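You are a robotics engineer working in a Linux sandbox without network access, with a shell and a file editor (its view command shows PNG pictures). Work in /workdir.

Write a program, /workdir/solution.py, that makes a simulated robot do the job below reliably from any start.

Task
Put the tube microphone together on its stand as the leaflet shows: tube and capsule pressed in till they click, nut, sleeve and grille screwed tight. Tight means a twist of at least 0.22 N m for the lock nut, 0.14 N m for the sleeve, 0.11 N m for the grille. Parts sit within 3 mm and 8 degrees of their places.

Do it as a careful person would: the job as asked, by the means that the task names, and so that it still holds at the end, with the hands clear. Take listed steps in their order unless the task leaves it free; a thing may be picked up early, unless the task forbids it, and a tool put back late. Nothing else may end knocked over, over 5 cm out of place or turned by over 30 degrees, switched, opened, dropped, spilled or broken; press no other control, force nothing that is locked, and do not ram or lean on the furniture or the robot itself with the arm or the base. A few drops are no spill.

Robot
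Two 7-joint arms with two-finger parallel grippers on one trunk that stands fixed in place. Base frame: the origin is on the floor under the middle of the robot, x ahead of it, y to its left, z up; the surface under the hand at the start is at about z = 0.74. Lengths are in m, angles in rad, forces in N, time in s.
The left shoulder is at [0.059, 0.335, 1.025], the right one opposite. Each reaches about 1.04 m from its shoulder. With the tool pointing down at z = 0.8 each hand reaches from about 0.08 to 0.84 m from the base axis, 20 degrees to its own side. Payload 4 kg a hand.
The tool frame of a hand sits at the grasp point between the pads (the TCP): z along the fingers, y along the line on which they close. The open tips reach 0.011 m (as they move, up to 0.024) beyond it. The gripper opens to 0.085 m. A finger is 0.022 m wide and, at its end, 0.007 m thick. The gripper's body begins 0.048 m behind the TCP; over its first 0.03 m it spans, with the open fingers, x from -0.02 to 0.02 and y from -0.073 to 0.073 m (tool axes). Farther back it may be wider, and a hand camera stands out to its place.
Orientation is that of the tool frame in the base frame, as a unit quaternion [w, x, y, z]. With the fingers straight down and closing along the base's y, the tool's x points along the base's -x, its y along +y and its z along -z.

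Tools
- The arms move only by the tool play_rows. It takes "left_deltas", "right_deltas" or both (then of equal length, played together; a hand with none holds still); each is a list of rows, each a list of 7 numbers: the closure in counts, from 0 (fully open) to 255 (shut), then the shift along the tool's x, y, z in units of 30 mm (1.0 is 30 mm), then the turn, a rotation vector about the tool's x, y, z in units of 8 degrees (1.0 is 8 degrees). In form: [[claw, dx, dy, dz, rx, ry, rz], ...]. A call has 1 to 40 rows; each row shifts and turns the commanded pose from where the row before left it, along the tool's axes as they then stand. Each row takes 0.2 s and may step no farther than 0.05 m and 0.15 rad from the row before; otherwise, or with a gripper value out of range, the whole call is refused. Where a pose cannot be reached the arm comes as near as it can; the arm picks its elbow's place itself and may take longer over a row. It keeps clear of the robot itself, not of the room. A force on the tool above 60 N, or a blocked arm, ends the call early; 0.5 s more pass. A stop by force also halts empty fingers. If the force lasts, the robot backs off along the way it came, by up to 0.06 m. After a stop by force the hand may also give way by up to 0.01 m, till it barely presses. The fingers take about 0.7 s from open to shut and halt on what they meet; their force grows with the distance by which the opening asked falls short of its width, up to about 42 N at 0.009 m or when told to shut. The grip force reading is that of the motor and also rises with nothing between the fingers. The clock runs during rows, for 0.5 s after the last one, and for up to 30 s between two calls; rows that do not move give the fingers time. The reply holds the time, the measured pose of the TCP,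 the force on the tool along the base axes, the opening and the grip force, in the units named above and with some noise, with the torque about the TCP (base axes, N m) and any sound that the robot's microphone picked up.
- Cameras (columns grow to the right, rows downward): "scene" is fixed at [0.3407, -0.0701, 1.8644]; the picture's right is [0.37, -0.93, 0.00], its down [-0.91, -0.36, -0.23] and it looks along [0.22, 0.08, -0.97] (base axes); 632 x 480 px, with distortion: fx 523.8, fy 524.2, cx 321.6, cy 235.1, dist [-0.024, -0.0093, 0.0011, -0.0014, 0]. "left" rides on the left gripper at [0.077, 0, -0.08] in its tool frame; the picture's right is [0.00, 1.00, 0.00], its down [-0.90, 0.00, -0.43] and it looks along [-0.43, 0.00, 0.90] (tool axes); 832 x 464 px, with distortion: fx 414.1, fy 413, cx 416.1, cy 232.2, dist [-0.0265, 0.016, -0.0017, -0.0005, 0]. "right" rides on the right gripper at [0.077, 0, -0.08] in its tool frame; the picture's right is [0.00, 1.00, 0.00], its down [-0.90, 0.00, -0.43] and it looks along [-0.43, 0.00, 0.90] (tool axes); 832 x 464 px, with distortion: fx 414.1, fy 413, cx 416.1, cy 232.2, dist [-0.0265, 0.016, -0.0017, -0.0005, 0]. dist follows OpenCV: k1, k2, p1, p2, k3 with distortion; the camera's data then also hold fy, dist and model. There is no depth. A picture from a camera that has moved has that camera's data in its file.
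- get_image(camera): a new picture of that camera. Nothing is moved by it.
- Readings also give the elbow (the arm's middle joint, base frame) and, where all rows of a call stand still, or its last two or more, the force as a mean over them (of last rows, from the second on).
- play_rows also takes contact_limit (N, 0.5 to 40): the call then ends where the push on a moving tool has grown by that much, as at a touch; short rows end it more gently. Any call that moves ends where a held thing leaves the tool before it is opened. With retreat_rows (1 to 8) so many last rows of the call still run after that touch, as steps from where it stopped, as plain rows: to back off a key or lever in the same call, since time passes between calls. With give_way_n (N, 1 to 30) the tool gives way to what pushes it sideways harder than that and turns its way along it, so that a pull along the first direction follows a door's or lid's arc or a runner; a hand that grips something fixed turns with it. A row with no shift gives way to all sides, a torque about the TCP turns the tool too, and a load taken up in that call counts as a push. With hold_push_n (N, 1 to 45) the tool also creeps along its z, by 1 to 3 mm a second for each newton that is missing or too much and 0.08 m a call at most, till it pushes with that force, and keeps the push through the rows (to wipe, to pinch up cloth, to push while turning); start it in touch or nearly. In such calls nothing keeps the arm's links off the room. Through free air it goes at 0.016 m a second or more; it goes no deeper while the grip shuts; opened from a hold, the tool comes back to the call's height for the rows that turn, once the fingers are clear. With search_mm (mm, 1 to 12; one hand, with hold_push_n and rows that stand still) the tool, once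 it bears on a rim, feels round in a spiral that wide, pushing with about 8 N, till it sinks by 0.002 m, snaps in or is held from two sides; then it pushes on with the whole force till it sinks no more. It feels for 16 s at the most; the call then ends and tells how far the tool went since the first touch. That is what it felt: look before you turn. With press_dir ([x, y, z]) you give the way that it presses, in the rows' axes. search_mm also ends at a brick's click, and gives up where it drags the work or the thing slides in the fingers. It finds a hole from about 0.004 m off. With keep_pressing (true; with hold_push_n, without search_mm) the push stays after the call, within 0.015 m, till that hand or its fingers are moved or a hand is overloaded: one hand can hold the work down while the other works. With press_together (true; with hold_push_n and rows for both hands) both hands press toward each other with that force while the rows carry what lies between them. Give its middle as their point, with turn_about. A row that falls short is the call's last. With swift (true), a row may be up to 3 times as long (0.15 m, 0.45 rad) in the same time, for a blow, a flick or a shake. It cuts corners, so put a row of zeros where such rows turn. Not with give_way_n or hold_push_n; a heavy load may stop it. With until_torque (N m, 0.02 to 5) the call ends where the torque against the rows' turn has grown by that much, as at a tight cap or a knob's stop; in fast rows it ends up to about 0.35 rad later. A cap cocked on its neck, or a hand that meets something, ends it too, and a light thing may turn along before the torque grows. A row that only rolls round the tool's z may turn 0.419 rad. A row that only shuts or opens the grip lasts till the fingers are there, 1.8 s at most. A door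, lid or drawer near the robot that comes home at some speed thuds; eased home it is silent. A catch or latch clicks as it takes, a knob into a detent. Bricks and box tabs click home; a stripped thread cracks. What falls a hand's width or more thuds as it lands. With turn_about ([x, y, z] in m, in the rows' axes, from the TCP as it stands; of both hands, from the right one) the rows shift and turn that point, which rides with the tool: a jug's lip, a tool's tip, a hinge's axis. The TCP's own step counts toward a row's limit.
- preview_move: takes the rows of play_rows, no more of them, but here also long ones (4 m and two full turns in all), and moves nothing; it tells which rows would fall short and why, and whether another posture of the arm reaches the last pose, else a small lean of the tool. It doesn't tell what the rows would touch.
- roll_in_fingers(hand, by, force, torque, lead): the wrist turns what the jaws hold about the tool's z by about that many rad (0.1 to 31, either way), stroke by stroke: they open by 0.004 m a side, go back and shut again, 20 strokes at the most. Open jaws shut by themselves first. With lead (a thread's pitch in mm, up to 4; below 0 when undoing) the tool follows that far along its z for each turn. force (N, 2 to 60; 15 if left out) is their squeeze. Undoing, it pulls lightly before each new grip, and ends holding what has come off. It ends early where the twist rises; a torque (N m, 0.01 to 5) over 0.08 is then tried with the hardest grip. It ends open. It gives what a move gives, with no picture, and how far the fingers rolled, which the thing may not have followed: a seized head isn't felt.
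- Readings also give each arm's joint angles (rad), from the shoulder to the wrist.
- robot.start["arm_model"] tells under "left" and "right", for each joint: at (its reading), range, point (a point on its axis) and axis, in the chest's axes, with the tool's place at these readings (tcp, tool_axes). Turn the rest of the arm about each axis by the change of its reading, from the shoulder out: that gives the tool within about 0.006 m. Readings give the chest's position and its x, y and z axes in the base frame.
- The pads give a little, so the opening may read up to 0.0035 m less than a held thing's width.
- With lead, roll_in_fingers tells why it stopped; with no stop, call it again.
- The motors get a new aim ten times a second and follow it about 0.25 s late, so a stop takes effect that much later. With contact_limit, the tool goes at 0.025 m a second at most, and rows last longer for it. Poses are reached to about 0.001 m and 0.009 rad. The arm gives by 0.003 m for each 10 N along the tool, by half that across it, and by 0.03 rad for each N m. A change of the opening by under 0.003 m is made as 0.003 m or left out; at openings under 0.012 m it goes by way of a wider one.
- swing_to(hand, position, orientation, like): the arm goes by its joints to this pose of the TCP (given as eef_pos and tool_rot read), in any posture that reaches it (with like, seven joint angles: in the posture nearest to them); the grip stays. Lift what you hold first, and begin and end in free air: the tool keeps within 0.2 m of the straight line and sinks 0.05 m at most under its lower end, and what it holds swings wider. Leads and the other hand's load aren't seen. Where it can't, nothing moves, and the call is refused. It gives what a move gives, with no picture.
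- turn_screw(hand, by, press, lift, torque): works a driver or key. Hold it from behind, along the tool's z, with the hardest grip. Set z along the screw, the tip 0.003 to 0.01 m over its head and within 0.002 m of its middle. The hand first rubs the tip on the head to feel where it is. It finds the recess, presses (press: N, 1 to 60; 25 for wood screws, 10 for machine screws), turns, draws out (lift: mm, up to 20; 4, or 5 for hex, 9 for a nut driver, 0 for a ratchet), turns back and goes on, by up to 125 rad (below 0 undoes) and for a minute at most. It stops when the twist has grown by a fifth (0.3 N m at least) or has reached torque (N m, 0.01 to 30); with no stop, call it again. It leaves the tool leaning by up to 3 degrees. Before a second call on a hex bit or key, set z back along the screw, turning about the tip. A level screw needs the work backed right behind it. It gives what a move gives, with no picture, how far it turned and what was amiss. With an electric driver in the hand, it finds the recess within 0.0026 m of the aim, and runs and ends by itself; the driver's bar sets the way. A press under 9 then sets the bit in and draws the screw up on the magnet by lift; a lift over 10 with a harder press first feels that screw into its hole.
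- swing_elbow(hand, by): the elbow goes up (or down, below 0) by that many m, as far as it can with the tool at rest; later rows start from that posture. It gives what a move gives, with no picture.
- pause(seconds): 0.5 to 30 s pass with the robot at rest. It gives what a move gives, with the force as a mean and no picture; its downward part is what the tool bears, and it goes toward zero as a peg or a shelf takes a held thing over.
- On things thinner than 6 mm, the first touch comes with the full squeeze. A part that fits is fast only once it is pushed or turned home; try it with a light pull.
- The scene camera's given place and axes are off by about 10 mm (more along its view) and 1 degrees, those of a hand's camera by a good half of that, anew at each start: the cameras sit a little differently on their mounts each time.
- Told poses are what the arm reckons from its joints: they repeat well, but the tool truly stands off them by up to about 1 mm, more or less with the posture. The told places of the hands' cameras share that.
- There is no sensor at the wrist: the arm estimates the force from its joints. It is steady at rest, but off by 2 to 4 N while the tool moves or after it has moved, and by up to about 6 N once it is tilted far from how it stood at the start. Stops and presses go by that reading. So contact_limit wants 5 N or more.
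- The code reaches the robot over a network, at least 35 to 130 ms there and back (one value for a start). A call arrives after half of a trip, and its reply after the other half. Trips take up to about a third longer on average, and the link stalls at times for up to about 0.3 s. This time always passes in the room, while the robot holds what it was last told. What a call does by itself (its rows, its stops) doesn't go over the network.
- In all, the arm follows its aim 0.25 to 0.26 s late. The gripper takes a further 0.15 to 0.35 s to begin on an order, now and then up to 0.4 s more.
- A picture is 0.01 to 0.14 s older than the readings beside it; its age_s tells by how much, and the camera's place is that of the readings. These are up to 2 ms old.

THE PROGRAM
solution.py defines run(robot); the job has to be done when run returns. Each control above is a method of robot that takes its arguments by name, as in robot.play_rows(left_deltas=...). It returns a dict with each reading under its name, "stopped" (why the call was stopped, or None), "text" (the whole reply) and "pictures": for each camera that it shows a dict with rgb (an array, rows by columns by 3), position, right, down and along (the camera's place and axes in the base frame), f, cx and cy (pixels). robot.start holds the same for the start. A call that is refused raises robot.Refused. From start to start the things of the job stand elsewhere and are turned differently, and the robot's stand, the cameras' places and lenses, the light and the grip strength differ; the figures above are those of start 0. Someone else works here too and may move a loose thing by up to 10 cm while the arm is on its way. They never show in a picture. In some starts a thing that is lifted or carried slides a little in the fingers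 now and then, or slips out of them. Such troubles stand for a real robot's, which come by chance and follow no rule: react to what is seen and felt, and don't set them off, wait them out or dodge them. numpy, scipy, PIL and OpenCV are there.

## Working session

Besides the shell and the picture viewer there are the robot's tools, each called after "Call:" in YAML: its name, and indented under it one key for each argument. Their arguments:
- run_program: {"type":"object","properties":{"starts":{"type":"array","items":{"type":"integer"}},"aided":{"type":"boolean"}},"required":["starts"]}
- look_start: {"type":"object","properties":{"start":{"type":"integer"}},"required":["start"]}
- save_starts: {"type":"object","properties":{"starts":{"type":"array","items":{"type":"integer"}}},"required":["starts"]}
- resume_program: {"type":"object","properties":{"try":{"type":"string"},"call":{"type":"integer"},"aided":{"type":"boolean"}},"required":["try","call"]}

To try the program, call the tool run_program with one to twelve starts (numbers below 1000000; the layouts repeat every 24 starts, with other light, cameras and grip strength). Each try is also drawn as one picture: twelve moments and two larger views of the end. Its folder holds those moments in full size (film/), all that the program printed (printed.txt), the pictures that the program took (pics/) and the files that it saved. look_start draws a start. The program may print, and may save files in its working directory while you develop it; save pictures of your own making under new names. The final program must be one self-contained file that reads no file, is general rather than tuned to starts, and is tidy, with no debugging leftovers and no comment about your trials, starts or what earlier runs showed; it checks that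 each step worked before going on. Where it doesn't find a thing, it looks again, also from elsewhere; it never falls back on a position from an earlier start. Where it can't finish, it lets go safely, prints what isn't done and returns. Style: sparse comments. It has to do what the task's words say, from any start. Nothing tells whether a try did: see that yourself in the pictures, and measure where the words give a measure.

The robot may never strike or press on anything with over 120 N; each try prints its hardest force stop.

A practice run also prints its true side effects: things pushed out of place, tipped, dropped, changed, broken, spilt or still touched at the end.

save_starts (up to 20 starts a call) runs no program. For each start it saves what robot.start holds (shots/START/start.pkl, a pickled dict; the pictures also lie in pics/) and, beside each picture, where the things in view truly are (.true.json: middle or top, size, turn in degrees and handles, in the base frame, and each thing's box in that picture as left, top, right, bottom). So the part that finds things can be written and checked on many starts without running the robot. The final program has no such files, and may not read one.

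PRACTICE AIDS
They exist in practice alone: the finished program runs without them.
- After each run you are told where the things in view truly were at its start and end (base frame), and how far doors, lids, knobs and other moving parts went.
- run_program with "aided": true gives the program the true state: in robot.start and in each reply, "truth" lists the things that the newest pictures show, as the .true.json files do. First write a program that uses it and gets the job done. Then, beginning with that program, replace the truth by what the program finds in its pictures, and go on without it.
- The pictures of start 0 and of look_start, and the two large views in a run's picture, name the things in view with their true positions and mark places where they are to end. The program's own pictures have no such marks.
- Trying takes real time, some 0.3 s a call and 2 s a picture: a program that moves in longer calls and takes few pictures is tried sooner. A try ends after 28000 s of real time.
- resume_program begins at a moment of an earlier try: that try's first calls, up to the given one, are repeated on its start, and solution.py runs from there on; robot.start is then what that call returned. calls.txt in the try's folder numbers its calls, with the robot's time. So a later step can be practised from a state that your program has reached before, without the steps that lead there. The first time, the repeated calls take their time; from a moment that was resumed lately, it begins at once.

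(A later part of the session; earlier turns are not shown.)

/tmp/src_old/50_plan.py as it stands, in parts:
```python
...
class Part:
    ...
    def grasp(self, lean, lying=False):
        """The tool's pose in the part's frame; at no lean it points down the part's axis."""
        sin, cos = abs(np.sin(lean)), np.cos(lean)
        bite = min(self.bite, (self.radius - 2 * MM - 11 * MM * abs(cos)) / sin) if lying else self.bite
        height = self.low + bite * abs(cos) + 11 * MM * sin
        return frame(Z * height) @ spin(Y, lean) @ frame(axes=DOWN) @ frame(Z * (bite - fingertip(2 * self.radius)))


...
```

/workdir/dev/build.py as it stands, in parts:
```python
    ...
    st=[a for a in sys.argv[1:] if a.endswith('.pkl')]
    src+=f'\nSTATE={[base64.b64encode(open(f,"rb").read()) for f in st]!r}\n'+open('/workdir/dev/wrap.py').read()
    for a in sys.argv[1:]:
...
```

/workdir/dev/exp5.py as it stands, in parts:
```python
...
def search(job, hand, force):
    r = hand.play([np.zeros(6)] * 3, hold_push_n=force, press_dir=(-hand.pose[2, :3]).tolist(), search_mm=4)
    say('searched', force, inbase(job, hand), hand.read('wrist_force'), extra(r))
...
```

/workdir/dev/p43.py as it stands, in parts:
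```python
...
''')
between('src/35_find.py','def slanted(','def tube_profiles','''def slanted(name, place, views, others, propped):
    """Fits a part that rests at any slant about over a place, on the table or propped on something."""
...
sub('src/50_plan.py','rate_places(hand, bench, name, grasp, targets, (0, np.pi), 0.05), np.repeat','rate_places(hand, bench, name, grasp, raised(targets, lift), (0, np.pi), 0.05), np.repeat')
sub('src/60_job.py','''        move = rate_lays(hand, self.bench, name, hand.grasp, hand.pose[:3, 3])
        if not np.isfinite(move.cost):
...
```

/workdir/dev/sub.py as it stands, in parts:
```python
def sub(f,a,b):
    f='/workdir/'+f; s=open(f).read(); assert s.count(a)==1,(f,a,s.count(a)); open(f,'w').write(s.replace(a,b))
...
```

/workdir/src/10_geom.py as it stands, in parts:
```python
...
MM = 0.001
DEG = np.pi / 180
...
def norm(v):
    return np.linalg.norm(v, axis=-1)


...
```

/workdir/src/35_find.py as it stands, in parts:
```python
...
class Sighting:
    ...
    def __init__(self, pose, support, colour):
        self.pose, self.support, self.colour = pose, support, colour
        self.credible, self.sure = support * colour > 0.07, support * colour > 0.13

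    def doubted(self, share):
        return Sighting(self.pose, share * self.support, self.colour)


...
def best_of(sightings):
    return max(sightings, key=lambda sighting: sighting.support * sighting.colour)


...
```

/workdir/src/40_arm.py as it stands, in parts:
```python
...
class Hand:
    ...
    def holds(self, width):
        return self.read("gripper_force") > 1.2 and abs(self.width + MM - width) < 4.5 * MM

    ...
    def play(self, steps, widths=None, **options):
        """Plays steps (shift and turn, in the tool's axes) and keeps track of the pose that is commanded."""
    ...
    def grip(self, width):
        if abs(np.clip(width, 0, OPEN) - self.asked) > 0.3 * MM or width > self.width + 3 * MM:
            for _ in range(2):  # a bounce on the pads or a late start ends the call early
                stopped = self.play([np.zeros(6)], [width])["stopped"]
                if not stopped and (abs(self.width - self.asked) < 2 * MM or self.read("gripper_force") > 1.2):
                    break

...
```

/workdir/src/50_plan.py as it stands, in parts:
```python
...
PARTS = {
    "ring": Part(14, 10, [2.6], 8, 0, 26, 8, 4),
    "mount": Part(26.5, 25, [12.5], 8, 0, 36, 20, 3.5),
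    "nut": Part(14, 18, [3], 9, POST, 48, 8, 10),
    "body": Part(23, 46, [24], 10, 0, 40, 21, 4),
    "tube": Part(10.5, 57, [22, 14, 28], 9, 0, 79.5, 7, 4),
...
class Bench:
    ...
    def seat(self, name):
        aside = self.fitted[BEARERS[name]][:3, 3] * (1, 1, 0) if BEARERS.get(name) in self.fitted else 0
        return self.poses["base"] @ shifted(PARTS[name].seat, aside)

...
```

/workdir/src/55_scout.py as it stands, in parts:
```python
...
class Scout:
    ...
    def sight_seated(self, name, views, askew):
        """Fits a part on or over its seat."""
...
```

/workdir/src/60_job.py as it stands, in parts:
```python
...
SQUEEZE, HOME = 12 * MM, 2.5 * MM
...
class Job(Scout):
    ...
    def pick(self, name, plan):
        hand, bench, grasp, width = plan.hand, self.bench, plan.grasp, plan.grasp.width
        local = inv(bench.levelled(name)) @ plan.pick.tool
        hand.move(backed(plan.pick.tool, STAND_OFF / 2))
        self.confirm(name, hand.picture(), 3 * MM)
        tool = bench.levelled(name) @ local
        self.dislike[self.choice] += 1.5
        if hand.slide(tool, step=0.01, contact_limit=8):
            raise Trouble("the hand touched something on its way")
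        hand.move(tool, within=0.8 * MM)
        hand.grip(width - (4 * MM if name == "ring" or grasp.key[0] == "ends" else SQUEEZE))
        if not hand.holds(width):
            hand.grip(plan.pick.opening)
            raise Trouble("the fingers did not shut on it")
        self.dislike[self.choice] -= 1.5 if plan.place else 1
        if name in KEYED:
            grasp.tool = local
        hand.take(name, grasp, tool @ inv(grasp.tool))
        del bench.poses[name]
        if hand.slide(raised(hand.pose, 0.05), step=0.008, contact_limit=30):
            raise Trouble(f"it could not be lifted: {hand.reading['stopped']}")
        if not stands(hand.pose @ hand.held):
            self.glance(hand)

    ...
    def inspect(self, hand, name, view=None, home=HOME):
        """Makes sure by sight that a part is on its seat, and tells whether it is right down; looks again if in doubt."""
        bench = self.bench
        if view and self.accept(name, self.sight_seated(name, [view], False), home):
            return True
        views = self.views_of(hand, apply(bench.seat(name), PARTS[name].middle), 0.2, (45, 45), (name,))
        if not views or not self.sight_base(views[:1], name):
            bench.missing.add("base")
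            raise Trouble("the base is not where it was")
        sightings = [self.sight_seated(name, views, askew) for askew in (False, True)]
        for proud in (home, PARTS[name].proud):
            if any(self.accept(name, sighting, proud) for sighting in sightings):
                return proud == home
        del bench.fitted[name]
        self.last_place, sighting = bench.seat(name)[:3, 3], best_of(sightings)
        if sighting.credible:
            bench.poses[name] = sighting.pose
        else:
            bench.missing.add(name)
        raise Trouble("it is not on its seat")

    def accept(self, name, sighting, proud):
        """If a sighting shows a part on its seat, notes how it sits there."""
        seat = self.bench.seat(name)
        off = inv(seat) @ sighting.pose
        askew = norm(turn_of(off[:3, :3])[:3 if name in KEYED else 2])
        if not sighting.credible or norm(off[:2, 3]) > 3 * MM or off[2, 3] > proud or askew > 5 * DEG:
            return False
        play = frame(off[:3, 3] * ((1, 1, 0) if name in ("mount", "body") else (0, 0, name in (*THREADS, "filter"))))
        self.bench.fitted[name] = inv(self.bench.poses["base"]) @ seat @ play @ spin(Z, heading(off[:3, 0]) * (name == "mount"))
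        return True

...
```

```bash
cd /workdir; for r in runs/037*; do echo "### $r"; awk '/== ring/{f=1} /== mount/{f=0} f' $r/log.txt | grep -E "claw (18[0-9]|17[0-9]|19[0-9]) |RECOVER|seated|lowered|held" | cut -c1-230 | head -14; done
```

```text
### runs/037_start336
#42 play_rows 1 rows claw 183 sum [0. 0. 0. 0. 0. 0.] t=168.5 pos=[0.5859, 0.2806, 0.7701] F=[-0.9, -0.2, 1.8] T=[0.09, -0.03, 0.11] w=0.024 g=4.7
#43 play_rows 7 rows claw 183 sum [ 0.58 -0.01 -1.59  0.02  0.   -0.  ] contact_limit=30 t=171.1 pos=[0.5863, 0.2805, 0.8204] F=[1.0, -0.1, -1.8] T=[0.11, 0.08, 0.04] w=0.024 g=4.2
  held ring slid [ 0.6  0.2 -0.4] turned [-0. -0. -0.] sup [0.24 0.26]
  held ring slid [-0.2 -0.1  0.2] turned [0. 0. 0.] sup [0.12 0.19]
#48 play_rows 3 rows claw 183 sum [-0.31  0.01  0.87 -0.   -0.   -0.  ] contact_limit=10 t=177.7 pos=[0.6771, 0.033, 0.8159] F=[0.4, -1.1, 1.3] T=[0.2, 0.0, 0.15] w=0.024 g=4.0
  held ring slid [0.1 0.3 0.1] turned [-0.  0. -0.] sup [0.18 0.19]
#50 play_rows 1 rows claw 183 sum [-0.11 -0.01  0.28  0.   -0.    0.  ] contact_limit=10 t=179.1 pos=[0.6761, 0.0331, 0.8072] F=[1.4, -1.1, 0.6] T=[0.22, 0.1, 0.17] w=0.024 g=4.9
#51 play_rows 12 rows claw 183 sum [-0.19  0.    0.53  0.    0.    0.  ] contact_limit=6 t=182.2 pos=[0.6765, 0.0329, 0.7959] F=[0.9, -1.6, 0.1] T=[0.32, -0.01, 0.22] w=0.026 g=7.4 | ["stopped in row 12 (left hand): the force on t
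  lowered ring -0.1
  seated ring [ 0.  -0.6  1.1] z=[-0.001 -0.     1.   ] hx=0.0 sup 0.55 col 0.94 1 False
### runs/037_start347
#57 play_rows 1 rows claw 183 sum [0. 0. 0. 0. 0. 0.] t=230.5 pos=[0.7619, 0.3435, 0.7692] F=[-0.7, -0.1, 0.8] T=[-0.04, 0.03, -0.24] w=0.0232 g=14.2
#58 play_rows 7 rows claw 183 sum [-0.32  0.   -1.65 -0.   -0.01 -0.02] contact_limit=30 t=231.6 pos=[0.7617, 0.3434, 0.7826] F=[-0.7, -0.7, -1.4] T=[0.18, -0.04, -0.12] w=0.0241 g=0.1 | ['stopped in row 2 (left hand): the held th
  RECOVER it could not be lifted: stopped in row 2 (left hand): the held thing left the tool; the commanded pose is now the measured one
#76 play_rows 1 rows claw 183 sum [0. 0. 0. 0. 0. 0.] t=275.6 pos=[0.7604, 0.3471, 0.7688] F=[1.0, 0.3, -0.8] T=[0.0, 0.28, -0.19] w=0.0244 g=2.6
#77 play_rows 7 rows claw 183 sum [ 0.28  0.01 -1.64  0.02 -0.   -0.02] contact_limit=30 t=278.2 pos=[0.7603, 0.347, 0.8187] F=[0.0, 0.1, -1.1] T=[-0.16, 0.03, -0.21] w=0.0244 g=2.1
  held ring slid [-0.4 -0.  -0.3] turned [ 0. -0. -0.] sup [0.16 0.14]
  held ring slid [-0.1 -0.1  0.1] turned [0. 0. 0.] sup [0.13 0.1 ]
#82 play_rows 3 rows claw 183 sum [-0.16  0.    0.91 -0.   -0.   -0.  ] contact_limit=10 t=283.7 pos=[0.6007, 0.109, 0.8155] F=[1.0, -0.8, -0.4] T=[0.26, 0.15, -0.16] w=0.0244 g=2.6
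  held ring slid [ 0.2  0.  -0. ] turned [-0. -0. -0.] sup [0.11 0.1 ]
#84 play_rows 1 rows claw 183 sum [-0.06 -0.    0.29  0.    0.    0.  ] contact_limit=10 t=284.9 pos=[0.6009, 0.1091, 0.8068] F=[-0.2, -0.1, 0.6] T=[0.14, 0.01, -0.14] w=0.0244 g=2.6
#85 play_rows 12 rows claw 183 sum [-0.1   0.    0.56  0.    0.    0.  ] contact_limit=6 t=287.9 pos=[0.601, 0.109, 0.7944] F=[0.4, 0.2, -0.2] T=[0.16, 0.04, -0.06] w=0.0255 g=7.7 | ["stopped in row 12 (left hand): the force on th
  lowered ring -1.1
  seated ring [ 0.3 -0.1  0.7] z=[ 0. -0.  1.] hx=0.0 sup 0.14 col 0.94 1 False
### runs/037_start353
#42 play_rows 1 rows claw 183 sum [0. 0. 0. 0. 0. 0.] t=158.7 pos=[0.6302, -0.0314, 0.77] F=[1.2, -0.5, 0.4] T=[0.12, 0.2, 0.04] w=0.0252 g=1.9
#43 play_rows 7 rows claw 183 sum [ 0.3   0.   -1.66 -0.03 -0.01 -0.01] contact_limit=30 t=159.9 pos=[0.6298, -0.0312, 0.7879] F=[1.8, 0.2, 0.3] T=[0.14, 0.21, -0.05] w=0.024 g=0.0 | ['stopped in row 3 (left hand): the held thing 
  RECOVER it could not be lifted: stopped in row 3 (left hand): the held thing left the tool; the commanded pose is now the measured one
#61 play_rows 1 rows claw 183 sum [0. 0. 0. 0. 0. 0.] t=202.9 pos=[0.6256, -0.0353, 0.7693] F=[1.7, 0.2, 0.9] T=[0.08, 0.26, 0.07] w=0.0248 g=2.6
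#62 play_rows 7 rows claw 183 sum [-0.28  0.01 -1.63  0.02  0.01  0.02] contact_limit=30 t=205.5 pos=[0.6258, -0.0357, 0.8197] F=[0.7, 0.6, -0.7] T=[0.08, -0.02, -0.03] w=0.0248 g=2.9
  held ring slid [-0.1  0.  -0.4] turned [-0. -0.  0.] sup [0.31 0.22]
  held ring slid [ 0.   0.1 -0.1] turned [-0.  0. -0.] sup [0.32 0.29]
#67 play_rows 3 rows claw 183 sum [ 0.17 -0.    0.93  0.   -0.   -0.  ] contact_limit=10 t=212.1 pos=[0.4697, 0.156, 0.8155] F=[0.7, -0.1, 0.9] T=[0.12, 0.1, 0.07] w=0.0248 g=3.1
  held ring slid [-0.   0.   0.1] turned [ 0.  0. -0.] sup [0.24 0.23]
#69 play_rows 1 rows claw 183 sum [ 0.06 -0.01  0.29 -0.   -0.    0.  ] contact_limit=10 t=213.4 pos=[0.4702, 0.1555, 0.8073] F=[1.3, -0.1, 0.8] T=[0.17, 0.22, -0.01] w=0.0248 g=2.8
#70 play_rows 12 rows claw 183 sum [0.1  0.   0.56 0.   0.   0.  ] contact_limit=6 t=216.4 pos=[0.4705, 0.1557, 0.7949] F=[2.0, 0.4, 0.8] T=[0.06, 0.19, 0.03] w=0.026 g=6.6 | ["stopped in row 12 (left hand): the force on the tool 
  lowered ring -0.9
  seated ring [ 0.2 -0.4 -0.1] z=[ 0.002 -0.001  1.   ] hx=-0.0 sup 0.55 col 0.96 1 False
### runs/037_start355
#44 play_rows 1 rows claw 183 sum [0. 0. 0. 0. 0. 0.] t=157.3 pos=[0.3893, 0.1588, 0.7684] F=[3.5, 0.0, 0.6] T=[-0.04, 0.51, -0.06] w=0.0255 g=3.9
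#45 play_rows 7 rows claw 183 sum [ 0.3   0.01 -1.64  0.01  0.03  0.02] contact_limit=30 t=159.8 pos=[0.3894, 0.1583, 0.8181] F=[1.3, 0.7, -2.3] T=[-0.26, 0.39, -0.09] w=0.0255 g=3.8
  held ring slid [ 0.2  0.1 -0.5] turned [-0. -0. -0.] sup [0.27 0.29]
  held ring slid [ 0.1 -0.  -0.2] turned [0. 0. 0.] sup [0.21 0.27]
#50 play_rows 3 rows claw 183 sum [-0.17  0.    0.92 -0.   -0.   -0.  ] contact_limit=10 t=166.9 pos=[0.6446, 0.1434, 0.8135] F=[1.2, 0.8, -1.4] T=[-0.35, 0.19, -0.06] w=0.0255 g=3.8
  held ring slid [ 0.  -0.  -0.1] turned [-0. -0. -0.] sup [0.3  0.23]
#52 play_rows 1 rows claw 183 sum [-0.06  0.    0.3  -0.    0.   -0.  ] contact_limit=10 t=168.2 pos=[0.6447, 0.1438, 0.8044] F=[-0.3, 1.0, -1.9] T=[-0.35, 0.1, -0.06] w=0.0255 g=4.5
#53 play_rows 12 rows claw 183 sum [-0.1   0.    0.56  0.    0.    0.  ] contact_limit=6 t=171.1 pos=[0.6447, 0.1432, 0.7942] F=[0.2, 1.4, -0.5] T=[-0.5, 0.06, 0.03] w=0.028 g=12.2 | ["stopped in row 11 (left hand): the force on t
  lowered ring 0.3
  seated ring [0.2 0.2 1. ] z=[0. 0. 1.] hx=-0.0 sup 0.52 col 0.94 1 False
### runs/037_start357
#64 play_rows 1 rows claw 183 sum [0. 0. 0. 0. 0. 0.] t=234.6 pos=[0.6432, 0.148, 0.7691] F=[-2.1, 0.9, 3.8] T=[-0.01, -0.22, -0.03] w=0.0252 g=3.8
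#65 play_rows 7 rows claw 183 sum [-0.28 -0.01 -1.65  0.01  0.01 -0.01] contact_limit=30 t=237.2 pos=[0.6432, 0.1478, 0.8194] F=[-1.7, 1.0, 1.6] T=[-0.04, -0.23, -0.08] w=0.0252 g=3.4
  held ring slid [-2.1 -0.8  3.8] turned [ 0.1 -2.5  0. ] sup [0.23 0.16]
#68 swing_to left t=242.0 pos=[0.4858, 0.1071, 0.8484] F=[-0.3, -0.8, 1.0] T=[0.21, -0.06, 0.03] w=0.024 g=0.0 | ['stopped (left hand): the held thing left the tool; the commanded pose is now the measured one'] ['stopped (left han
  RECOVER the left arm was stopped: stopped (left hand): the held thing left the tool; the commanded pose is now the measured one
#89 play_rows 1 rows claw 183 sum [0. 0. 0. 0. 0. 0.] t=293.9 pos=[0.5296, 0.0318, 0.7808] F=[-0.7, -0.3, 2.5] T=[0.05, -0.02, 0.05] w=0.0248 g=2.0
#90 play_rows 7 rows claw 183 sum [-0.42  0.39 -1.58  0.01 -0.    0.01] contact_limit=30 t=296.5 pos=[0.5294, 0.032, 0.8312] F=[-1.2, -1.2, -1.8] T=[0.29, -0.14, -0.02] w=0.0248 g=2.7
  held ring slid [-0.8 -0.7  1.4] turned [ 0.  -0.2 -0. ] sup [0.24 0.17]
  held ring slid [ 0.1 -0.3 -0.1] turned [ 0. -0. -0.] sup [0.29 0.2 ]
#95 play_rows 3 rows claw 183 sum [ 0.32  0.01  0.87 -0.    0.    0.  ] contact_limit=10 t=303.4 pos=[0.4735, 0.107, 0.8146] F=[0.6, -1.6, -0.4] T=[0.2, 0.04, 0.24] w=0.0248 g=2.4
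#96 play_rows 1 rows claw 183 sum [-0.   -0.01 -0.01  0.    0.    0.  ] contact_limit=10 t=304.3 pos=[0.4735, 0.1066, 0.8154] F=[0.3, -1.1, -0.1] T=[0.09, 0.05, 0.19] w=0.0248 g=2.9
  held ring slid [ 0. -0.  0.] turned [-0. -0.  0.] sup [0.24 0.19]
#98 play_rows 2 rows claw 183 sum [-0.43  0.02 -1.25 -0.    0.01 -0.01] contact_limit=10 t=306.3 pos=[0.4734, 0.1064, 0.8467] F=[-1.0, -0.8, 0.6] T=[0.02, -0.06, -0.09] w=0.0248 g=1.8 | ['stopped in row 2 (left hand): the held thi
  RECOVER the left hand did not get to its place: stopped in row 2 (left hand): the held thing left the tool; the commanded pose is now the measured one
### runs/037_start358
#56 play_rows 1 rows claw 183 sum [0. 0. 0. 0. 0. 0.] t=227.1 pos=[0.5858, 0.2145, 0.7689] F=[0.8, -0.2, 4.2] T=[-0.12, 0.19, 0.18] w=0.0257 g=3.2
#57 play_rows 7 rows claw 183 sum [ 0.27  0.01 -1.64  0.01 -0.03 -0.  ] contact_limit=30 t=229.8 pos=[0.5853, 0.215, 0.8192] F=[1.2, -0.4, 2.3] T=[0.01, 0.45, -0.07] w=0.0257 g=3.3
  held ring slid [ 0.2 -0.1  0. ] turned [ 0. -0. -0.] sup [0.22 0.28]
  held ring slid [-0.  -0.2  0.1] turned [0. 0. 0.] sup [0.2  0.11]
#62 play_rows 3 rows claw 183 sum [-0.16  0.01  0.91 -0.   -0.   -0.  ] contact_limit=10 t=236.1 pos=[0.6881, 0.1352, 0.8141] F=[-1.4, -0.3, 1.9] T=[-0.1, -0.03, -0.01] w=0.0257 g=3.5
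#63 play_rows 1 rows claw 183 sum [ 0.    0.   -0.01  0.    0.    0.  ] contact_limit=10 t=236.9 pos=[0.6883, 0.1352, 0.8148] F=[-1.3, -0.3, 1.8] T=[-0.11, -0.02, 0.0] w=0.0257 g=3.8
  held ring slid [-0.1  0.2  0.3] turned [-0.  0. -0.] sup [0.22 0.21]
#65 play_rows 1 rows claw 183 sum [-0.05 -0.01  0.3   0.   -0.    0.  ] contact_limit=10 t=238.4 pos=[0.6885, 0.1349, 0.8063] F=[-0.7, -1.0, 2.3] T=[-0.1, 0.1, 0.09] w=0.0257 g=3.2
#66 play_rows 12 rows claw 183 sum [-0.1   0.    0.56  0.    0.    0.  ] contact_limit=6 t=241.5 pos=[0.6883, 0.1351, 0.7946] F=[0.8, 0.0, 3.5] T=[-0.05, 0.38, 0.14] w=0.0273 g=8.5 | ["stopped in row 12 (left hand): the force on t
  lowered ring -0.5
  seated ring [ 0.2 -0.1  1.2] z=[0.001 0.    1.   ] hx=-0.0 sup 0.46 col 0.94 1 False
```

```bash
cd /workdir; grep -h "  seated" runs/03[3-7]*/log.txt | sed -E 's/ +/ /g' | awk '{print}' | cut -c1-150 | sort -k2,2 -s | awk '{print}' | grep -E "seated (ring|filter|mount)" | head -120
```

```text
 seated filter [ 0. -0.7 0.1] z=[-0.002 0.002 1. ] hx=-7.6 sup 0.29 col 0.90 1 False
 seated filter [ 0.8 -0.2 -0. ] z=[-0.005 -0.001 1. ] hx=-5.4 sup 0.20 col 0.95 2 False
 seated filter [ 0.4 -0.7 -0.1] z=[ 0. -0.007 1. ] hx=0.7 sup 0.38 col 0.94 2 True
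 seated filter [ 0.1 -0.4 3. ] z=[ 0. -0.001 1. ] hx=1.1 sup 0.22 col 0.98 1 False
 seated filter [-0.2 -0. 6. ] z=[-0.001 -0.003 1. ] hx=-8.5 sup 0.14 col 0.94 2 False
 seated filter [-0.9 -0.9 5.8] z=[-0.029 0.001 1. ] hx=1.8 sup 0.44 col 0.99 2 True
 seated filter [-0. 0. -3.1] z=[-0.001 0.001 1. ] hx=9.4 sup 0.05 col 0.25 NO 1 False
 seated filter [-1. -0.8 10.5] z=[0.001 0.003 1. ] hx=2.6 sup 0.19 col 0.98 2 False
 seated filter [-3.6 2.2 5.2] z=[-0.013 0.007 1. ] hx=1.0 sup 0.31 col 0.99 2 True
 seated filter [-0.1 0.1 -0.6] z=[-0.001 0.001 1. ] hx=-5.1 sup 0.07 col 0.98 NO 1 False
 seated filter [ 0.4 -0.3 -0.7] z=[ 0.003 -0.001 1. ] hx=-1.1 sup 0.21 col 0.99 2 False
 seated filter [ 0.9 -1.3 -0.7] z=[ 0.002 -0. 1. ] hx=0.6 sup 0.31 col 0.99 2 True
 seated filter [ 0.1 -0.2 1. ] z=[0.001 0.001 1. ] hx=-1.6 sup 0.18 col 0.98 1 False
 seated filter [-0. -0.2 -2.2] z=[-0.003 0.001 1. ] hx=-5.0 sup 0.12 col 0.97 1 False
 seated filter [ 0.1 -0.5 -1.7] z=[-0.004 -0.006 1. ] hx=-1.6 sup 0.16 col 0.99 2 False
 seated filter [ 1.5 -1.8 -1.5] z=[-0.015 -0.009 1. ] hx=0.7 sup 0.39 col 0.99 2 True
 seated filter [0.3 0. 1.4] z=[0.002 0.004 1. ] hx=-1.5 sup 0.26 col 0.97 1 False
 seated mount [-0.1 -0.1 0.8] z=[-0. -0.001 1. ] hx=0.3 sup 0.34 col 0.89 1 False
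 seated mount [-0.2 0.8 0.4] z=[ 0.004 -0.003 1. ] hx=-0.4 sup 0.37 col 0.91 1 False
 seated mount [-0.1 0.2 -0.1] z=[0.002 0.004 1. ] hx=0.1 sup 0.40 col 0.96 1 False
 seated mount [0.3 0.3 0.6] z=[-0.001 -0. 1. ] hx=0.2 sup 0.34 col 0.92 1 False
 seated mount [ 0.1 -0.2 0.4] z=[-0.001 -0.002 1. ] hx=0.3 sup 0.25 col 0.90 1 False
 seated mount [-0.5 -0.1 1. ] z=[-0. 0. 1.] hx=-0.3 sup 0.31 col 0.98 1 False
 seated mount [-0.3 -0. 1.4] z=[-0.001 0.001 1. ] hx=-0.0 sup 0.31 col 0.94 1 False
 seated mount [-0.2 0.2 1. ] z=[0.003 0. 1. ] hx=-0.0 sup 0.35 col 0.93 1 False
 seated mount [-0.1 -0.1 1. ] z=[ 0.001 -0.003 1. ] hx=-0.0 sup 0.29 col 0.86 1 False
 seated mount [ 0.7 -0.4 1.2] z=[-0.001 -0. 1. ] hx=0.2 sup 0.43 col 0.95 1 False
 seated mount [ 0.3 -0.4 0.6] z=[-0.003 -0.001 1. ] hx=0.0 sup 0.44 col 0.95 1 False
 seated mount [-0.5 -0.5 1.3] z=[0. 0.003 1. ] hx=0.4 sup 0.42 col 0.93 1 False
 seated mount [-0. 0.2 0.6] z=[ 0. -0.001 1. ] hx=-0.1 sup 0.40 col 0.92 1 False
 seated mount [ 0. -0.1 1.3] z=[ 0.001 -0.001 1. ] hx=0.1 sup 0.39 col 0.97 1 False
 seated mount [-0. -0.1 1. ] z=[-0. -0. 1.] hx=0.1 sup 0.36 col 0.90 1 False
 seated ring [ 0.4 -0.2 -0.3] z=[ 0.002 -0.004 1. ] hx=0.0 sup 0.46 col 0.96 1 False
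 seated ring [ 0.2 0.1 -0.1] z=[0.002 0.004 1. ] hx=0.0 sup 0.49 col 0.96 1 False
 seated ring [0.4 0.1 0.2] z=[0. 0. 1.] hx=0.0 sup 0.32 col 0.94 1 False
 seated ring [ 0.1 -0.4 -0.2] z=[ 0.004 -0.004 1. ] hx=0.0 sup 0.44 col 0.96 1 False
 seated ring [0.2 0.1 0.1] z=[0.001 0.001 1. ] hx=0.0 sup 0.40 col 0.96 1 False
 seated ring [-0. 0.3 -0.6] z=[0.001 0.003 1. ] hx=-0.0 sup 0.36 col 0.96 1 False
 seated ring [-0.1 -0.2 0.1] z=[-0.001 -0.001 1. ] hx=-0.0 sup 0.50 col 0.96 1 False
 seated ring [ 0.5 -0.4 0.6] z=[ 0.001 -0. 1. ] hx=-0.0 sup 0.31 col 0.94 1 False
 seated ring [0.3 0.4 1.3] z=[0. 0. 1.] hx=-0.0 sup 0.43 col 0.94 1 False
 seated ring [0.5 0.2 0.3] z=[0.001 0.001 1. ] hx=-0.0 sup 0.34 col 0.94 1 False
 seated ring [ 0.1 -0.1 0.6] z=[ 0. -0. 1.] hx=0.0 sup 0.43 col 0.94 1 False
 seated ring [ 0. -0.6 1.1] z=[-0.001 -0. 1. ] hx=0.0 sup 0.55 col 0.94 1 False
 seated ring [ 0.3 -0.1 0.7] z=[ 0. -0. 1.] hx=0.0 sup 0.14 col 0.94 1 False
 seated ring [ 0.2 -0.4 -0.1] z=[ 0.002 -0.001 1. ] hx=-0.0 sup 0.55 col 0.96 1 False
 seated ring [0.2 0.2 1. ] z=[0. 0. 1.] hx=-0.0 sup 0.52 col 0.94 1 False
 seated ring [ 0.7 0.1 -3. ] z=[ 0.001 -0. 1. ] hx=0.0 sup 0.14 col 0.95 1 False
 seated ring [ 0.2 -0.1 1.2] z=[0.001 0. 1. ] hx=-0.0 sup 0.46 col 0.94 1 False
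```

```bash
cd /workdir; grep -H "  seated" runs/03[3-7]*/log.txt | sed -E 's/ +/ /g; s/runs\///; s/\/log.txt://' | python3 -c "
import sys,re,collections
d=collections.defaultdict(list)
for l in sys.stdin:
    m=re.search(r'(\S+) seated (\S+) \[(.*?)\] z=\[(.*?)\].*sup (\S+) col (\S+)( NO)? (\d) (\S+)',l)
    if m[8]=='1': d[m[2]].append(round(float(m[5])*float(m[6]),2))
for k,v in d.items(): print(k,sorted(v))
"; grep -H "  seated" runs/03[3-7]*/log.txt | sed -E 's/ +/ /g; s/runs\///; s/\/log.txt://' | grep -E " 2 (True|False)" | grep -v filter | cut -c1-150
```

```text
ring [0.13, 0.13, 0.29, 0.3, 0.32, 0.35, 0.38, 0.4, 0.4, 0.42, 0.43, 0.44, 0.47, 0.48, 0.49, 0.52, 0.53]
mount [0.23, 0.25, 0.29, 0.3, 0.3, 0.31, 0.32, 0.33, 0.34, 0.37, 0.38, 0.38, 0.39, 0.41, 0.42]
nut [0.0, 0.09, 0.09, 0.1, 0.14, 0.16, 0.19, 0.22, 0.23, 0.23, 0.28, 0.29, 0.3, 0.31, 0.33, 0.35, 0.35, 0.38, 0.43, 0.44, 0.46, 0.48, 0.49, 0.5, 0.51, 0.55]
body [0.1, 0.36, 0.37, 0.41, 0.42, 0.42, 0.43, 0.46, 0.47, 0.48, 0.48]
tube [0.34, 0.46, 0.52, 0.54, 0.54, 0.56, 0.57, 0.63, 0.63, 0.69]
sleeve [0.01, 0.21, 0.21, 0.32, 0.33, 0.33, 0.34, 0.36, 0.36, 0.39, 0.4, 0.4, 0.43, 0.46, 0.47, 0.48, 0.52, 0.53, 0.59]
capsule [0.1, 0.2, 0.3, 0.32, 0.39, 0.39, 0.4, 0.44, 0.45, 0.45, 0.51, 0.53]
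grille [0.08, 0.12, 0.18, 0.31, 0.35, 0.37, 0.38, 0.38, 0.4, 0.41, 0.41, 0.45, 0.46, 0.48, 0.53, 0.56]
filter [0.01, 0.07, 0.12, 0.18, 0.22, 0.25, 0.26]
033_start264 seated nut [-0.1 0.2 -0.1] z=[-0. 0. 1.] hx=0.0 sup 0.07 col 0.13 NO 2 False
033_start264 seated nut [-3.6 -4.1 13.9] z=[ 0.098 -0.104 0.99 ] hx=0.3 sup 0.08 col 0.09 NO 2 True
034_start264 seated nut [0.6 0.4 0.2] z=[0.002 0.001 1. ] hx=-0.0 sup 0.34 col 0.97 2 False
034_start264 seated nut [0.6 0.6 0.1] z=[-0.001 -0.022 1. ] hx=-0.0 sup 0.33 col 0.97 2 True
034_start264 seated grille [-1.2 0.6 -1.2] z=[-0.003 0.001 1. ] hx=-0.1 sup 0.55 col 0.87 2 False
034_start264 seated grille [-1.3 0.6 -1.2] z=[-0.003 0.001 1. ] hx=-0.1 sup 0.57 col 0.89 2 True
037_start336 seated grille [-0.8 0.4 0. ] z=[-0.002 0.001 1. ] hx=-0.0 sup 0.59 col 0.95 2 False
037_start336 seated grille [-0.8 0.4 0. ] z=[-0.002 0.001 1. ] hx=-0.1 sup 0.58 col 0.94 2 True
037_start357 seated body [ 0.3 -0.2 -2.7] z=[ 0.003 -0.003 1. ] hx=0.0 sup 0.23 col 0.91 2 False
037_start357 seated body [ 0.3 -1.9 -1.2] z=[-0. 0.003 1. ] hx=-0.0 sup 0.31 col 0.94 2 True
037_start357 seated sleeve [-0.2 0.2 0.4] z=[ 0.001 -0. 1. ] hx=-0.0 sup 0.07 col 0.81 NO 2 False
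037_start357 seated sleeve [ 2. 3.2 -2.9] z=[0.009 0. 1. ] hx=-0.0 sup 0.13 col 0.76 2 True
```

```bash
cd /workdir; for r in 037_start336 037_start355; do echo "### $r"; awk '/== filter/{f=1} f' runs/$r/log.txt | grep -v "get_image\|swing_to\|  spot\|  base" | sed -E 's/play_rows //; s/ T=\[[^]]*\]//; s/ +/ /g' | cut -c1-200 | head -75; done
```

```text
### 037_start336
 == filter real 1455s
 plan filter 0.9 left (75, 0) direct open 36 1s
#436 1 rows claw 147 sum [0. 0. 0. 0. 0. 0.] t=1258.6 pos=[0.6748, 0.0836, 1.014] F=[1.1, -0.1, -3.2] w=0.0361 g=0.1
 plan filter 0.0 left (75, 0) direct open 36 0s
#441 2 rows claw 147 sum [ 0. -0.03 1.29 -0.01 -0.04 0.02] contact_limit=10 t=1270.7 pos=[0.7113, -0.1741, 0.8512] F=[-1.4, 0.1, 0.0] w=0.0361 g=0.1
#443 5 rows claw 147 sum [ 0. 0. 1.35 0.01 0. -0. ] contact_limit=8 t=1273.2 pos=[0.7505, -0.17, 0.8406] F=[0.6, -2.3, -1.4] w=0.0361 g=0.2
#444 1 rows claw 255 sum [0. 0. 0. 0. 0. 0.] t=1274.6 pos=[0.7502, -0.1702, 0.8404] F=[0.8, -2.3, -1.4] w=0.0123 g=39.8
#445 7 rows claw 255 sum [ 1.59 -0.01 -0.43 -0.01 -0.02 -0. ] contact_limit=30 t=1277.1 pos=[0.7502, -0.1705, 0.8905] F=[-0.3, -0.6, -0.4] w=0.0123 g=39.5
 held filter slid [-0.5 0.2 -0.1] turned [-0. 0. -0.1] sup [0.35 0.38]
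 held filter slid [-0.1 -0.1 0.1] turned [ 0. 0. -0.] sup [0.32 0.3 ]
#454 3 rows claw 255 sum [-0.89 -0.01 0.23 -0.06 -0. 0.02] contact_limit=10 t=1295.4 pos=[0.6964, 0.1077, 0.8888] F=[-0.3, -2.4, -4.4] w=0.0123 g=40.1
 held filter slid [ 0. 0.1 -0. ] turned [ 0. -0. -0.] sup [0.27 0.32]
#456 1 rows claw 255 sum [-0.28 -0.01 0.07 -0.06 0. 0.02] contact_limit=10 t=1297.5 pos=[0.6964, 0.1079, 0.8803] F=[-1.1, -2.4, -4.2] w=0.0123 g=39.9
#457 21 rows claw 255 sum [-1. 0. 0.27 0. 0. 0. ] contact_limit=6 t=1299.5 pos=[0.6967, 0.1077, 0.8763] F=[-0.3, -1.5, -2.7] w=0.0123 g=39.7 | ["stopped in row 7 (left hand): the force on the tool cha
 lowered filter 21.4
 held filter slid [ 0.1 0. -0. ] turned [-0. 0. -0.] sup [0.27 0.3 ]
#459 19 rows claw 255 sum [-0.89 -0.01 0.23 0. 0.01 0.01] contact_limit=9 t=1301.8 pos=[0.6968, 0.1081, 0.8763] F=[-0.2, -1.3, -2.2] w=0.0123 g=40.0 | ["stopped in row 6 (left hand): the force on the 
 lowered filter 21.5
#460 3 rows claw 255 sum [0. 0. 0. 0. 0. 0.] hold_push_n=9 press_dir=[-0.965, 0.0, 0.261] search_mm=4 t=1306.6 pos=[0.6972, 0.1119, 0.8678] F=[-1.4, -0.6, -3.0] w=0.0123 g=39.7 | ['the left tool went 
#461 28 rows claw 255 sum [-0.88 -0.02 0.21 0. 0. 0. ] contact_limit=26.0 t=1312.8 pos=[0.6974, 0.1116, 0.8608] F=[-6.2, 1.2, 20.9] w=0.0128 g=40.0
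#462 4 rows claw 255 sum [ 0.66 0.01 -0.14 -0.03 0.08 0.07] t=1314.2 pos=[0.6971, 0.1114, 0.8604] F=[-0.4, -2.3, -6.5] w=0.0128 g=39.6
#463 1 rows claw 177 sum [0. 0. 0. 0. 0. 0.] t=1315.4 pos=[0.6966, 0.1118, 0.8617] F=[0.4, -1.0, -2.3] w=0.0264 g=0.1
#464 3 rows claw 177 sum [ 0.03 0.03 -1.68 -0. -0.01 0.04] contact_limit=10 t=1318.0 pos=[0.6984, 0.1611, 0.8746] F=[0.9, -2.0, -5.2] w=0.0264 g=0.0
 seated filter [ 0.1 -0.4 3. ] z=[ 0. -0.001 1. ] hx=1.1 sup 0.22 col 0.98 1 False
 seated filter [-0.2 -0. 6. ] z=[-0.001 -0.003 1. ] hx=-8.5 sup 0.14 col 0.94 2 False
 seated filter [-0.9 -0.9 5.8] z=[-0.029 0.001 1. ] hx=1.8 sup 0.44 col 0.99 2 True
#479 1 rows claw 255 sum [0. 0. 0. 0. 0. 0.] t=1347.0 pos=[0.6907, 0.0959, 1.0444] F=[0.9, -1.1, -1.6] w=0.0 g=29.0
#480 2 rows claw 255 sum [-0.23 -0.01 1.2 -0. -0. 0. ] contact_limit=10 t=1349.0 pos=[0.6916, 0.0961, 1.0072] F=[1.2, -0.7, -1.4] w=0.0 g=29.5
#481 14 rows claw 255 sum [-0.14 -0. 0.65 0. 0. 0. ] contact_limit=6 t=1352.5 pos=[0.6907, 0.0939, 0.9936] F=[1.3, -4.0, -0.6] w=0.0 g=29.8 | ["stopped in row 14 (left hand): the force on the tool cha
 lowered None -0.0
#482 18 rows claw 255 sum [-0.13 -0. 0.58 0. 0. 0. ] contact_limit=31.0 t=1356.7 pos=[0.6934, 0.0934, 0.9934] F=[0.3, -4.2, 18.7] w=0.0 g=29.3
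#483 3 rows claw 255 sum [ 0.22 -0. -0.55 0.05 0.13 -0.05] t=1357.9 pos=[0.6937, 0.0933, 0.9933] F=[0.0, -5.2, 0.7] w=0.0 g=29.4
#484 3 rows claw 255 sum [ 0.3 -0.08 -1.65 0. -0.15 0.02] contact_limit=10 t=1360.5 pos=[0.6929, 0.0984, 1.0432] F=[2.1, -0.7, -0.5] w=0.0 g=29.4
#485 1 rows claw 105 sum [0. 0. 0. 0. 0. 0.] t=1361.9 pos=[0.6931, 0.0982, 1.043] F=[2.0, -0.1, -0.7] w=0.0495 g=0.1
 seated filter [-0. 0. -3.1] z=[-0.001 0.001 1. ] hx=9.4 sup 0.05 col 0.25 NO 1 False
 seated filter [-1. -0.8 10.5] z=[0.001 0.003 1. ] hx=2.6 sup 0.19 col 0.98 2 False
 seated filter [-3.6 2.2 5.2] z=[-0.013 0.007 1. ] hx=1.0 sup 0.31 col 0.99 2 True
 RECOVER it does not go home
#497 3 rows claw 105 sum [-0.02 0.02 -1.66 0. 0.02 0.01] contact_limit=15 t=1394.0 pos=[0.5665, 0.0521, 0.927] F=[0.1, -1.2, 0.5] w=0.0495 g=0.1
#498 pause seconds=0.5 t=1395.1
 == filter real 1575s
 plan filter 0.9 left (75, 0) direct open 36 1s
#499 1 rows claw 147 sum [0. 0. 0. 0. 0. 0.] t=1397.3 pos=[0.5668, 0.0524, 0.9267] F=[0.1, -1.0, 0.5] w=0.0363 g=0.2
 hunt filter [ 946.2 -211.5 746. ] z=[-0.922 0.387 0. ] hx=-54.5 sup 0.06 col 0.97 NO
 plan filter -0.3 left (75, 0) direct open 36 0s
#505 2 rows claw 147 sum [-0.05 -0.02 1.09 0.06 -0.23 -0.14] contact_limit=10 t=1415.3 pos=[0.6798, 0.1506, 0.8757] F=[-0.8, -3.1, -2.4] w=0.0363 g=0.1
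#507 5 rows claw 147 sum [-0.02 -0.13 1.41 -0.63 0.1 -0.05] contact_limit=8 t=1417.8 pos=[0.6936, 0.1133, 0.8627] F=[-1.1, -0.7, -1.7] w=0.0363 g=0.0
#508 1 rows claw 255 sum [0. 0. 0. 0. 0. 0.] t=1419.2 pos=[0.6937, 0.1135, 0.863] F=[-1.0, -0.7, -1.4] w=0.0128 g=39.8
#509 7 rows claw 255 sum [ 1.6 0.1 -0.46 -0. -0.01 0.04] contact_limit=30 t=1421.8 pos=[0.6937, 0.1132, 0.9127] F=[-1.3, -2.2, -3.0] w=0.0128 g=39.4
 held filter slid [-0.2 -0.5 6.4] turned [-0.4 2. 0.4] sup [0.32 0.2 ]
 held filter slid [-0.4 -0.1 0.5] turned [ 0. 0.1 -0. ] sup [0.35 0.34]
#514 3 rows claw 255 sum [-0.87 0.01 0.24 -0.01 -0.01 0.01] contact_limit=10 t=1429.0 pos=[0.6923, 0.1106, 0.8918] F=[-1.1, -2.3, -2.6] w=0.0128 g=39.8
 held filter slid [ 0.3 0. -0.3] turned [-0. -0. -0.] sup [0.31 0.27]
#516 1 rows claw 255 sum [-0.29 -0. 0.09 -0.01 0. 0.01] contact_limit=10 t=1431.2 pos=[0.6922, 0.1106, 0.8829] F=[-0.4, -0.9, -2.6] w=0.0128 g=40.0
#517 21 rows claw 255 sum [-0.99 0. 0.3 0. 0. 0. ] contact_limit=6 t=1433.1 pos=[0.6923, 0.1105, 0.8796] F=[-0.6, -1.0, -1.2] w=0.0128 g=40.2 | ["stopped in row 7 (left hand): the force on the tool ch
 lowered filter 21.8
 held filter slid [-0.4 0.1 0.4] turned [ 0.6 0. -0.1] sup [0.29 0.3 ]
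#519 19 rows claw 255 sum [-0.87 -0.01 0.26 0. -0.05 -0.01] contact_limit=9 t=1435.5 pos=[0.6922, 0.1109, 0.8796] F=[-0.4, -1.4, -0.9] w=0.0128 g=40.0 | ["stopped in row 6 (left hand): the force on th
 lowered filter 21.3
#520 3 rows claw 255 sum [0. 0. 0. 0. 0. 0.] hold_push_n=9 press_dir=[-0.957, 0.002, 0.289] search_mm=4 t=1440.2 pos=[0.6892, 0.111, 0.8709] F=[0.1, -1.1, -2.9] w=0.0128 g=40.1 | ['the left tool went 
#521 28 rows claw 255 sum [-0.87 0.01 0.26 0. 0. 0. ] contact_limit=26.0 t=1446.4 pos=[0.6903, 0.111, 0.8574] F=[-4.9, 2.4, 15.8] w=0.0128 g=39.5
#522 3 rows claw 255 sum [ 0.45 -0.04 -0.12 -0.03 0.04 0.01] t=1447.6 pos=[0.6908, 0.1106, 0.8575] F=[-1.7, 0.2, -3.1] w=0.0128 g=40.2
#523 1 rows claw 177 sum [0. 0. 0. 0. 0. 0.] t=1449.0 pos=[0.6906, 0.1099, 0.8586] F=[-0.5, -0.8, -2.5] w=0.0264 g=0.0
#524 3 rows claw 177 sum [ 0.05 0. -1.64 0.03 -0.01 0.01] contact_limit=10 t=1451.6 pos=[0.6804, 0.156, 0.8736] F=[-1.0, -2.1, -2.5] w=0.0264 g=0.2
 seated filter [-0.1 0.1 -0.6] z=[-0.001 0.001 1. ] hx=-5.1 sup 0.07 col 0.98 NO 1 False
 seated filter [ 0.4 -0.3 -0.7] z=[ 0.003 -0.001 1. ] hx=-1.1 sup 0.21 col 0.99 2 False
 seated filter [ 0.9 -1.3 -0.7] z=[ 0.002 -0. 1. ] hx=0.6 sup 0.31 col 0.99 2 True
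 RECOVER None
#531 1 rows claw 176 sum [0. 0. 0. 0. 0. 0.] t=1467.3 pos=[0.6584, 0.1265, 0.9525] F=[0.0, -0.6, -2.0] w=0.0264 g=0.1
#532 3 rows claw 176 sum [ 0.01 0.01 -1.67 0.01 -0.01 0.04] contact_limit=15 t=1469.9 pos=[0.6401, 0.1374, 0.9977] F=[2.8, -0.8, -1.6] w=0.0264 g=0.1
### 037_start355
 == filter real 1026s
 plan filter 0.9 left (75, 0) direct open 36 1s
#299 1 rows claw 147 sum [0. 0. 0. 0. 0. 0.] t=901.2 pos=[0.6469, 0.1407, 0.9894] F=[1.3, 0.3, -2.1] w=0.036 g=0.1
 plan filter 0.2 left (75, 0) direct open 36 0s
#305 3 rows claw 147 sum [-0.01 -0.02 1.34 -0.02 0.01 0.02] contact_limit=10 t=911.3 pos=[0.6524, -0.1463, 0.8503] F=[-1.4, -2.9, -0.3] w=0.036 g=0.0
#307 4 rows claw 147 sum [-0. 0.01 1.33 0.01 0. -0. ] contact_limit=8 t=913.6 pos=[0.6892, -0.133, 0.8397] F=[-1.7, -3.0, -1.7] w=0.036 g=0.0
#308 1 rows claw 255 sum [0. 0. 0. 0. 0. 0.] t=914.8 pos=[0.6891, -0.1332, 0.8405] F=[-1.6, -2.8, -2.2] w=0.0127 g=40.8
#309 7 rows claw 255 sum [ 1.62 -0. -0.43 -0.01 0.01 -0.03] contact_limit=30 t=917.4 pos=[0.6892, -0.1332, 0.8905] F=[-2.7, -1.5, -1.9] w=0.0127 g=40.1
 held filter slid [-0.7 0.5 -0.2] turned [-0. 0.2 -0.3] sup [0.45 0.34]
 held filter slid [ 0. -0. -0.3] turned [ 3. 0.1 -0.9] sup [0.33 0.25]
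#316 3 rows claw 255 sum [-0.9 -0.03 0.26 -0.42 -0.01 0.12] contact_limit=10 t=932.2 pos=[0.637, 0.2124, 0.8903] F=[-0.1, 2.2, -0.3] w=0.0127 g=40.9
 held filter slid [ 0.1 0. -0.1] turned [ 0. -0. -0.] sup [0.28 0.25]
#318 1 rows claw 255 sum [-0.29 -0.01 0.08 -0.03 0. 0.01] contact_limit=10 t=933.9 pos=[0.6373, 0.2128, 0.8811] F=[0.4, 2.5, -0.4] w=0.0127 g=41.0
#319 21 rows claw 255 sum [-1. 0. 0.27 0. 0. 0. ] contact_limit=6 t=935.8 pos=[0.6374, 0.2121, 0.877] F=[-0.1, 1.8, 1.2] w=0.0127 g=40.6 | ["stopped in row 7 (left hand): the force on the tool changed
 lowered filter 20.4
 held filter slid [ 0. -0.1 -0. ] turned [-0. 0. -0.] sup [0.28 0.28]
#321 18 rows claw 255 sum [-0.85 -0. 0.22 0.03 0.01 -0.01] contact_limit=9 t=937.7 pos=[0.6373, 0.2123, 0.877] F=[0.0, 1.7, 1.4] w=0.0127 g=40.3 | ["stopped in row 5 (left hand): the force on the tool
 lowered filter 20.4
#322 3 rows claw 255 sum [0. 0. 0. 0. 0. 0.] hold_push_n=9 press_dir=[-0.965, 0.003, 0.262] search_mm=4 t=942.6 pos=[0.635, 0.2113, 0.8666] F=[1.2, 1.8, 0.6] w=0.0127 g=40.6 | ['the left tool went sin
#323 25 rows claw 255 sum [-0.78 0.01 0.21 0. 0. 0. ] contact_limit=26.0 t=948.1 pos=[0.6351, 0.2118, 0.8549] F=[-2.0, 3.3, 19.2] w=0.0127 g=40.9
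#324 3 rows claw 255 sum [ 0.4 -0.01 -0.12 -0.02 0.07 0.03] t=949.2 pos=[0.6346, 0.2121, 0.8549] F=[2.4, 0.8, -0.6] w=0.0127 g=40.9
#325 1 rows claw 177 sum [0. 0. 0. 0. 0. 0.] t=950.4 pos=[0.6344, 0.2122, 0.8561] F=[0.5, 2.1, 0.8] w=0.026 g=0.1
#326 3 rows claw 177 sum [ 0.03 0.02 -1.7 0.01 0.04 -0. ] contact_limit=10 t=953.0 pos=[0.6163, 0.2584, 0.8694] F=[-0.1, 2.1, -0.6] w=0.026 g=0.0
 seated filter [-0. -0.2 -2.2] z=[-0.003 0.001 1. ] hx=-5.0 sup 0.12 col 0.97 1 False
 seated filter [ 0.1 -0.5 -1.7] z=[-0.004 -0.006 1. ] hx=-1.6 sup 0.16 col 0.99 2 False
 seated filter [ 1.5 -1.8 -1.5] z=[-0.015 -0.009 1. ] hx=0.7 sup 0.39 col 0.99 2 True
 RECOVER None
#336 3 rows claw 177 sum [-0.01 0. -1.67 0.02 -0.01 0.02] contact_limit=15 t=972.3 pos=[0.5213, 0.1324, 0.924] F=[-1.2, -0.8, -2.8] w=0.026 g=0.0
```

```bash
cd /workdir/dev; cp -r ../src /workdir/dev/src_bak_1230_1730; cat > /tmp/p1.py <<'EOF'
import sys; sys.path.insert(0,'/workdir/dev')
from sub import *
sub('src/60_job.py','''        hand.grip(width - (4 * MM if name == "ring" or grasp.key[0] == "ends" else SQUEEZE))
        if not hand.holds(width):
''','''        hand.grip(width - (4 * MM if name == "ring" or grasp.key[0] == "ends" else SQUEEZE))
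        if name == "ring":  # the fingers bounce on the rubber
            hand.play([np.zeros(6)] * 5)
        if not hand.holds(width):
''')
sub('src/60_job.py','''        if view and self.accept(name, self.sight_seated(name, [view], False), home):
            return True
''','''        if view and name != "filter":  # too tall for one close view
            sighting = self.sight_seated(name, [view], False)
            if sighting.score > 0.2 and self.accept(name, sighting, home):
                return True
''')
sub('src/60_job.py','''        sightings = [self.sight_seated(name, views, askew) for askew in (False, True)]
        for proud in (home, PARTS[name].proud):
            if any(self.accept(name, sighting, proud) for sighting in sightings):
                return proud == home
        del bench.fitted[name]
        self.last_place, sighting = bench.seat(name)[:3, 3], best_of(sightings)
''','''        square, askew = (self.sight_seated(name, views, askew) for askew in (False, True))
        sighting = best_of([square, askew.doubted(0.75)])
        if self.accept(name, sighting, home):
            return True
        if self.accept(name, sighting, PARTS[name].proud):
            return False
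        del bench.fitted[name]
        self.last_place = bench.seat(name)[:3, 3]
''')
sub('src/60_job.py','''        if not sighting.credible or norm(off[:2, 3]) > 3 * MM or off[2, 3] > proud or askew > 5 * DEG:
''','''        if not sighting.credible or norm(off[:2, 3]) > (3 if name == "nut" else 4.5) * MM or off[2, 3] > proud or askew > 5 * DEG:
''')
sub('src/35_find.py','''        self.pose, self.support, self.colour = pose, support, colour
        self.credible, self.sure = support * colour > 0.07, support * colour > 0.13
''','''        self.pose, self.support, self.colour, self.score = pose, support, colour, support * colour
        self.credible, self.sure = self.score > 0.07, self.score > 0.13
''')
sub('src/35_find.py','key=lambda sighting: sighting.support * sighting.colour','key=lambda sighting: sighting.score')
EOF
python3 /tmp/p1.py; cat sub.py; grep -n "doubted" ../src/*.py
```

```text
def sub(f,a,b):
    f='/workdir/'+f; s=open(f).read(); assert s.count(a)==1,(f,a,s.count(a)); open(f,'w').write(s.replace(a,b))
def between(f,a,b,new):
    f='/workdir/'+f; s=open(f).read(); assert s.count(a)==1,(f,a,s.count(a)); i=s.index(a); j=s.index(b,i+1) if b else len(s); open(f,'w').write(s[:i]+new+s[j:])
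../src/35_find.py:82:    def doubted(self, share):
../src/35_find.py:125:    return best_of(sightings).doubted(0.75)
../src/35_find.py:203:    return best_of(found).doubted(0.6 if play else 1)
../src/55_scout.py:254:                sightings.append(other.doubted(0.85))
../src/60_job.py:318:        sighting = best_of([square, askew.doubted(0.75)])
```

```bash
cd /workdir; diff -r dev/src_bak_1230_1730 src
```

```text
diff -r dev/src_bak_1230_1730/35_find.py src/35_find.py
79,80c79,80
<         self.pose, self.support, self.colour = pose, support, colour
<         self.credible, self.sure = support * colour > 0.07, support * colour > 0.13
---
>         self.pose, self.support, self.colour, self.score = pose, support, colour, support * colour
>         self.credible, self.sure = self.score > 0.07, self.score > 0.13
90c90
<     return max(sightings, key=lambda sighting: sighting.support * sighting.colour)
---
>     return max(sightings, key=lambda sighting: sighting.score)
diff -r dev/src_bak_1230_1730/60_job.py src/60_job.py
171a172,173
>         if name == "ring":  # the fingers bounce on the rubber
>             hand.play([np.zeros(6)] * 5)
307,308c309,312
<         if view and self.accept(name, self.sight_seated(name, [view], False), home):
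<             return True
---
>         if view and name != "filter":  # too tall for one close view
>             sighting = self.sight_seated(name, [view], False)
>             if sighting.score > 0.2 and self.accept(name, sighting, home):
>                 return True
313,316c317,322
<         sightings = [self.sight_seated(name, views, askew) for askew in (False, True)]
<         for proud in (home, PARTS[name].proud):
<             if any(self.accept(name, sighting, proud) for sighting in sightings):
<                 return proud == home
---
>         square, askew = (self.sight_seated(name, views, askew) for askew in (False, True))
>         sighting = best_of([square, askew.doubted(0.75)])
>         if self.accept(name, sighting, home):
>             return True
>         if self.accept(name, sighting, PARTS[name].proud):
>             return False
318c324
<         self.last_place, sighting = bench.seat(name)[:3, 3], best_of(sightings)
---
>         self.last_place = bench.seat(name)[:3, 3]
330c336
<         if not sighting.credible or norm(off[:2, 3]) > 3 * MM or off[2, 3] > proud or askew > 5 * DEG:
---
>         if not sighting.credible or norm(off[:2, 3]) > (3 if name == "nut" else 4.5) * MM or off[2, 3] > proud or askew > 5 * DEG:
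```

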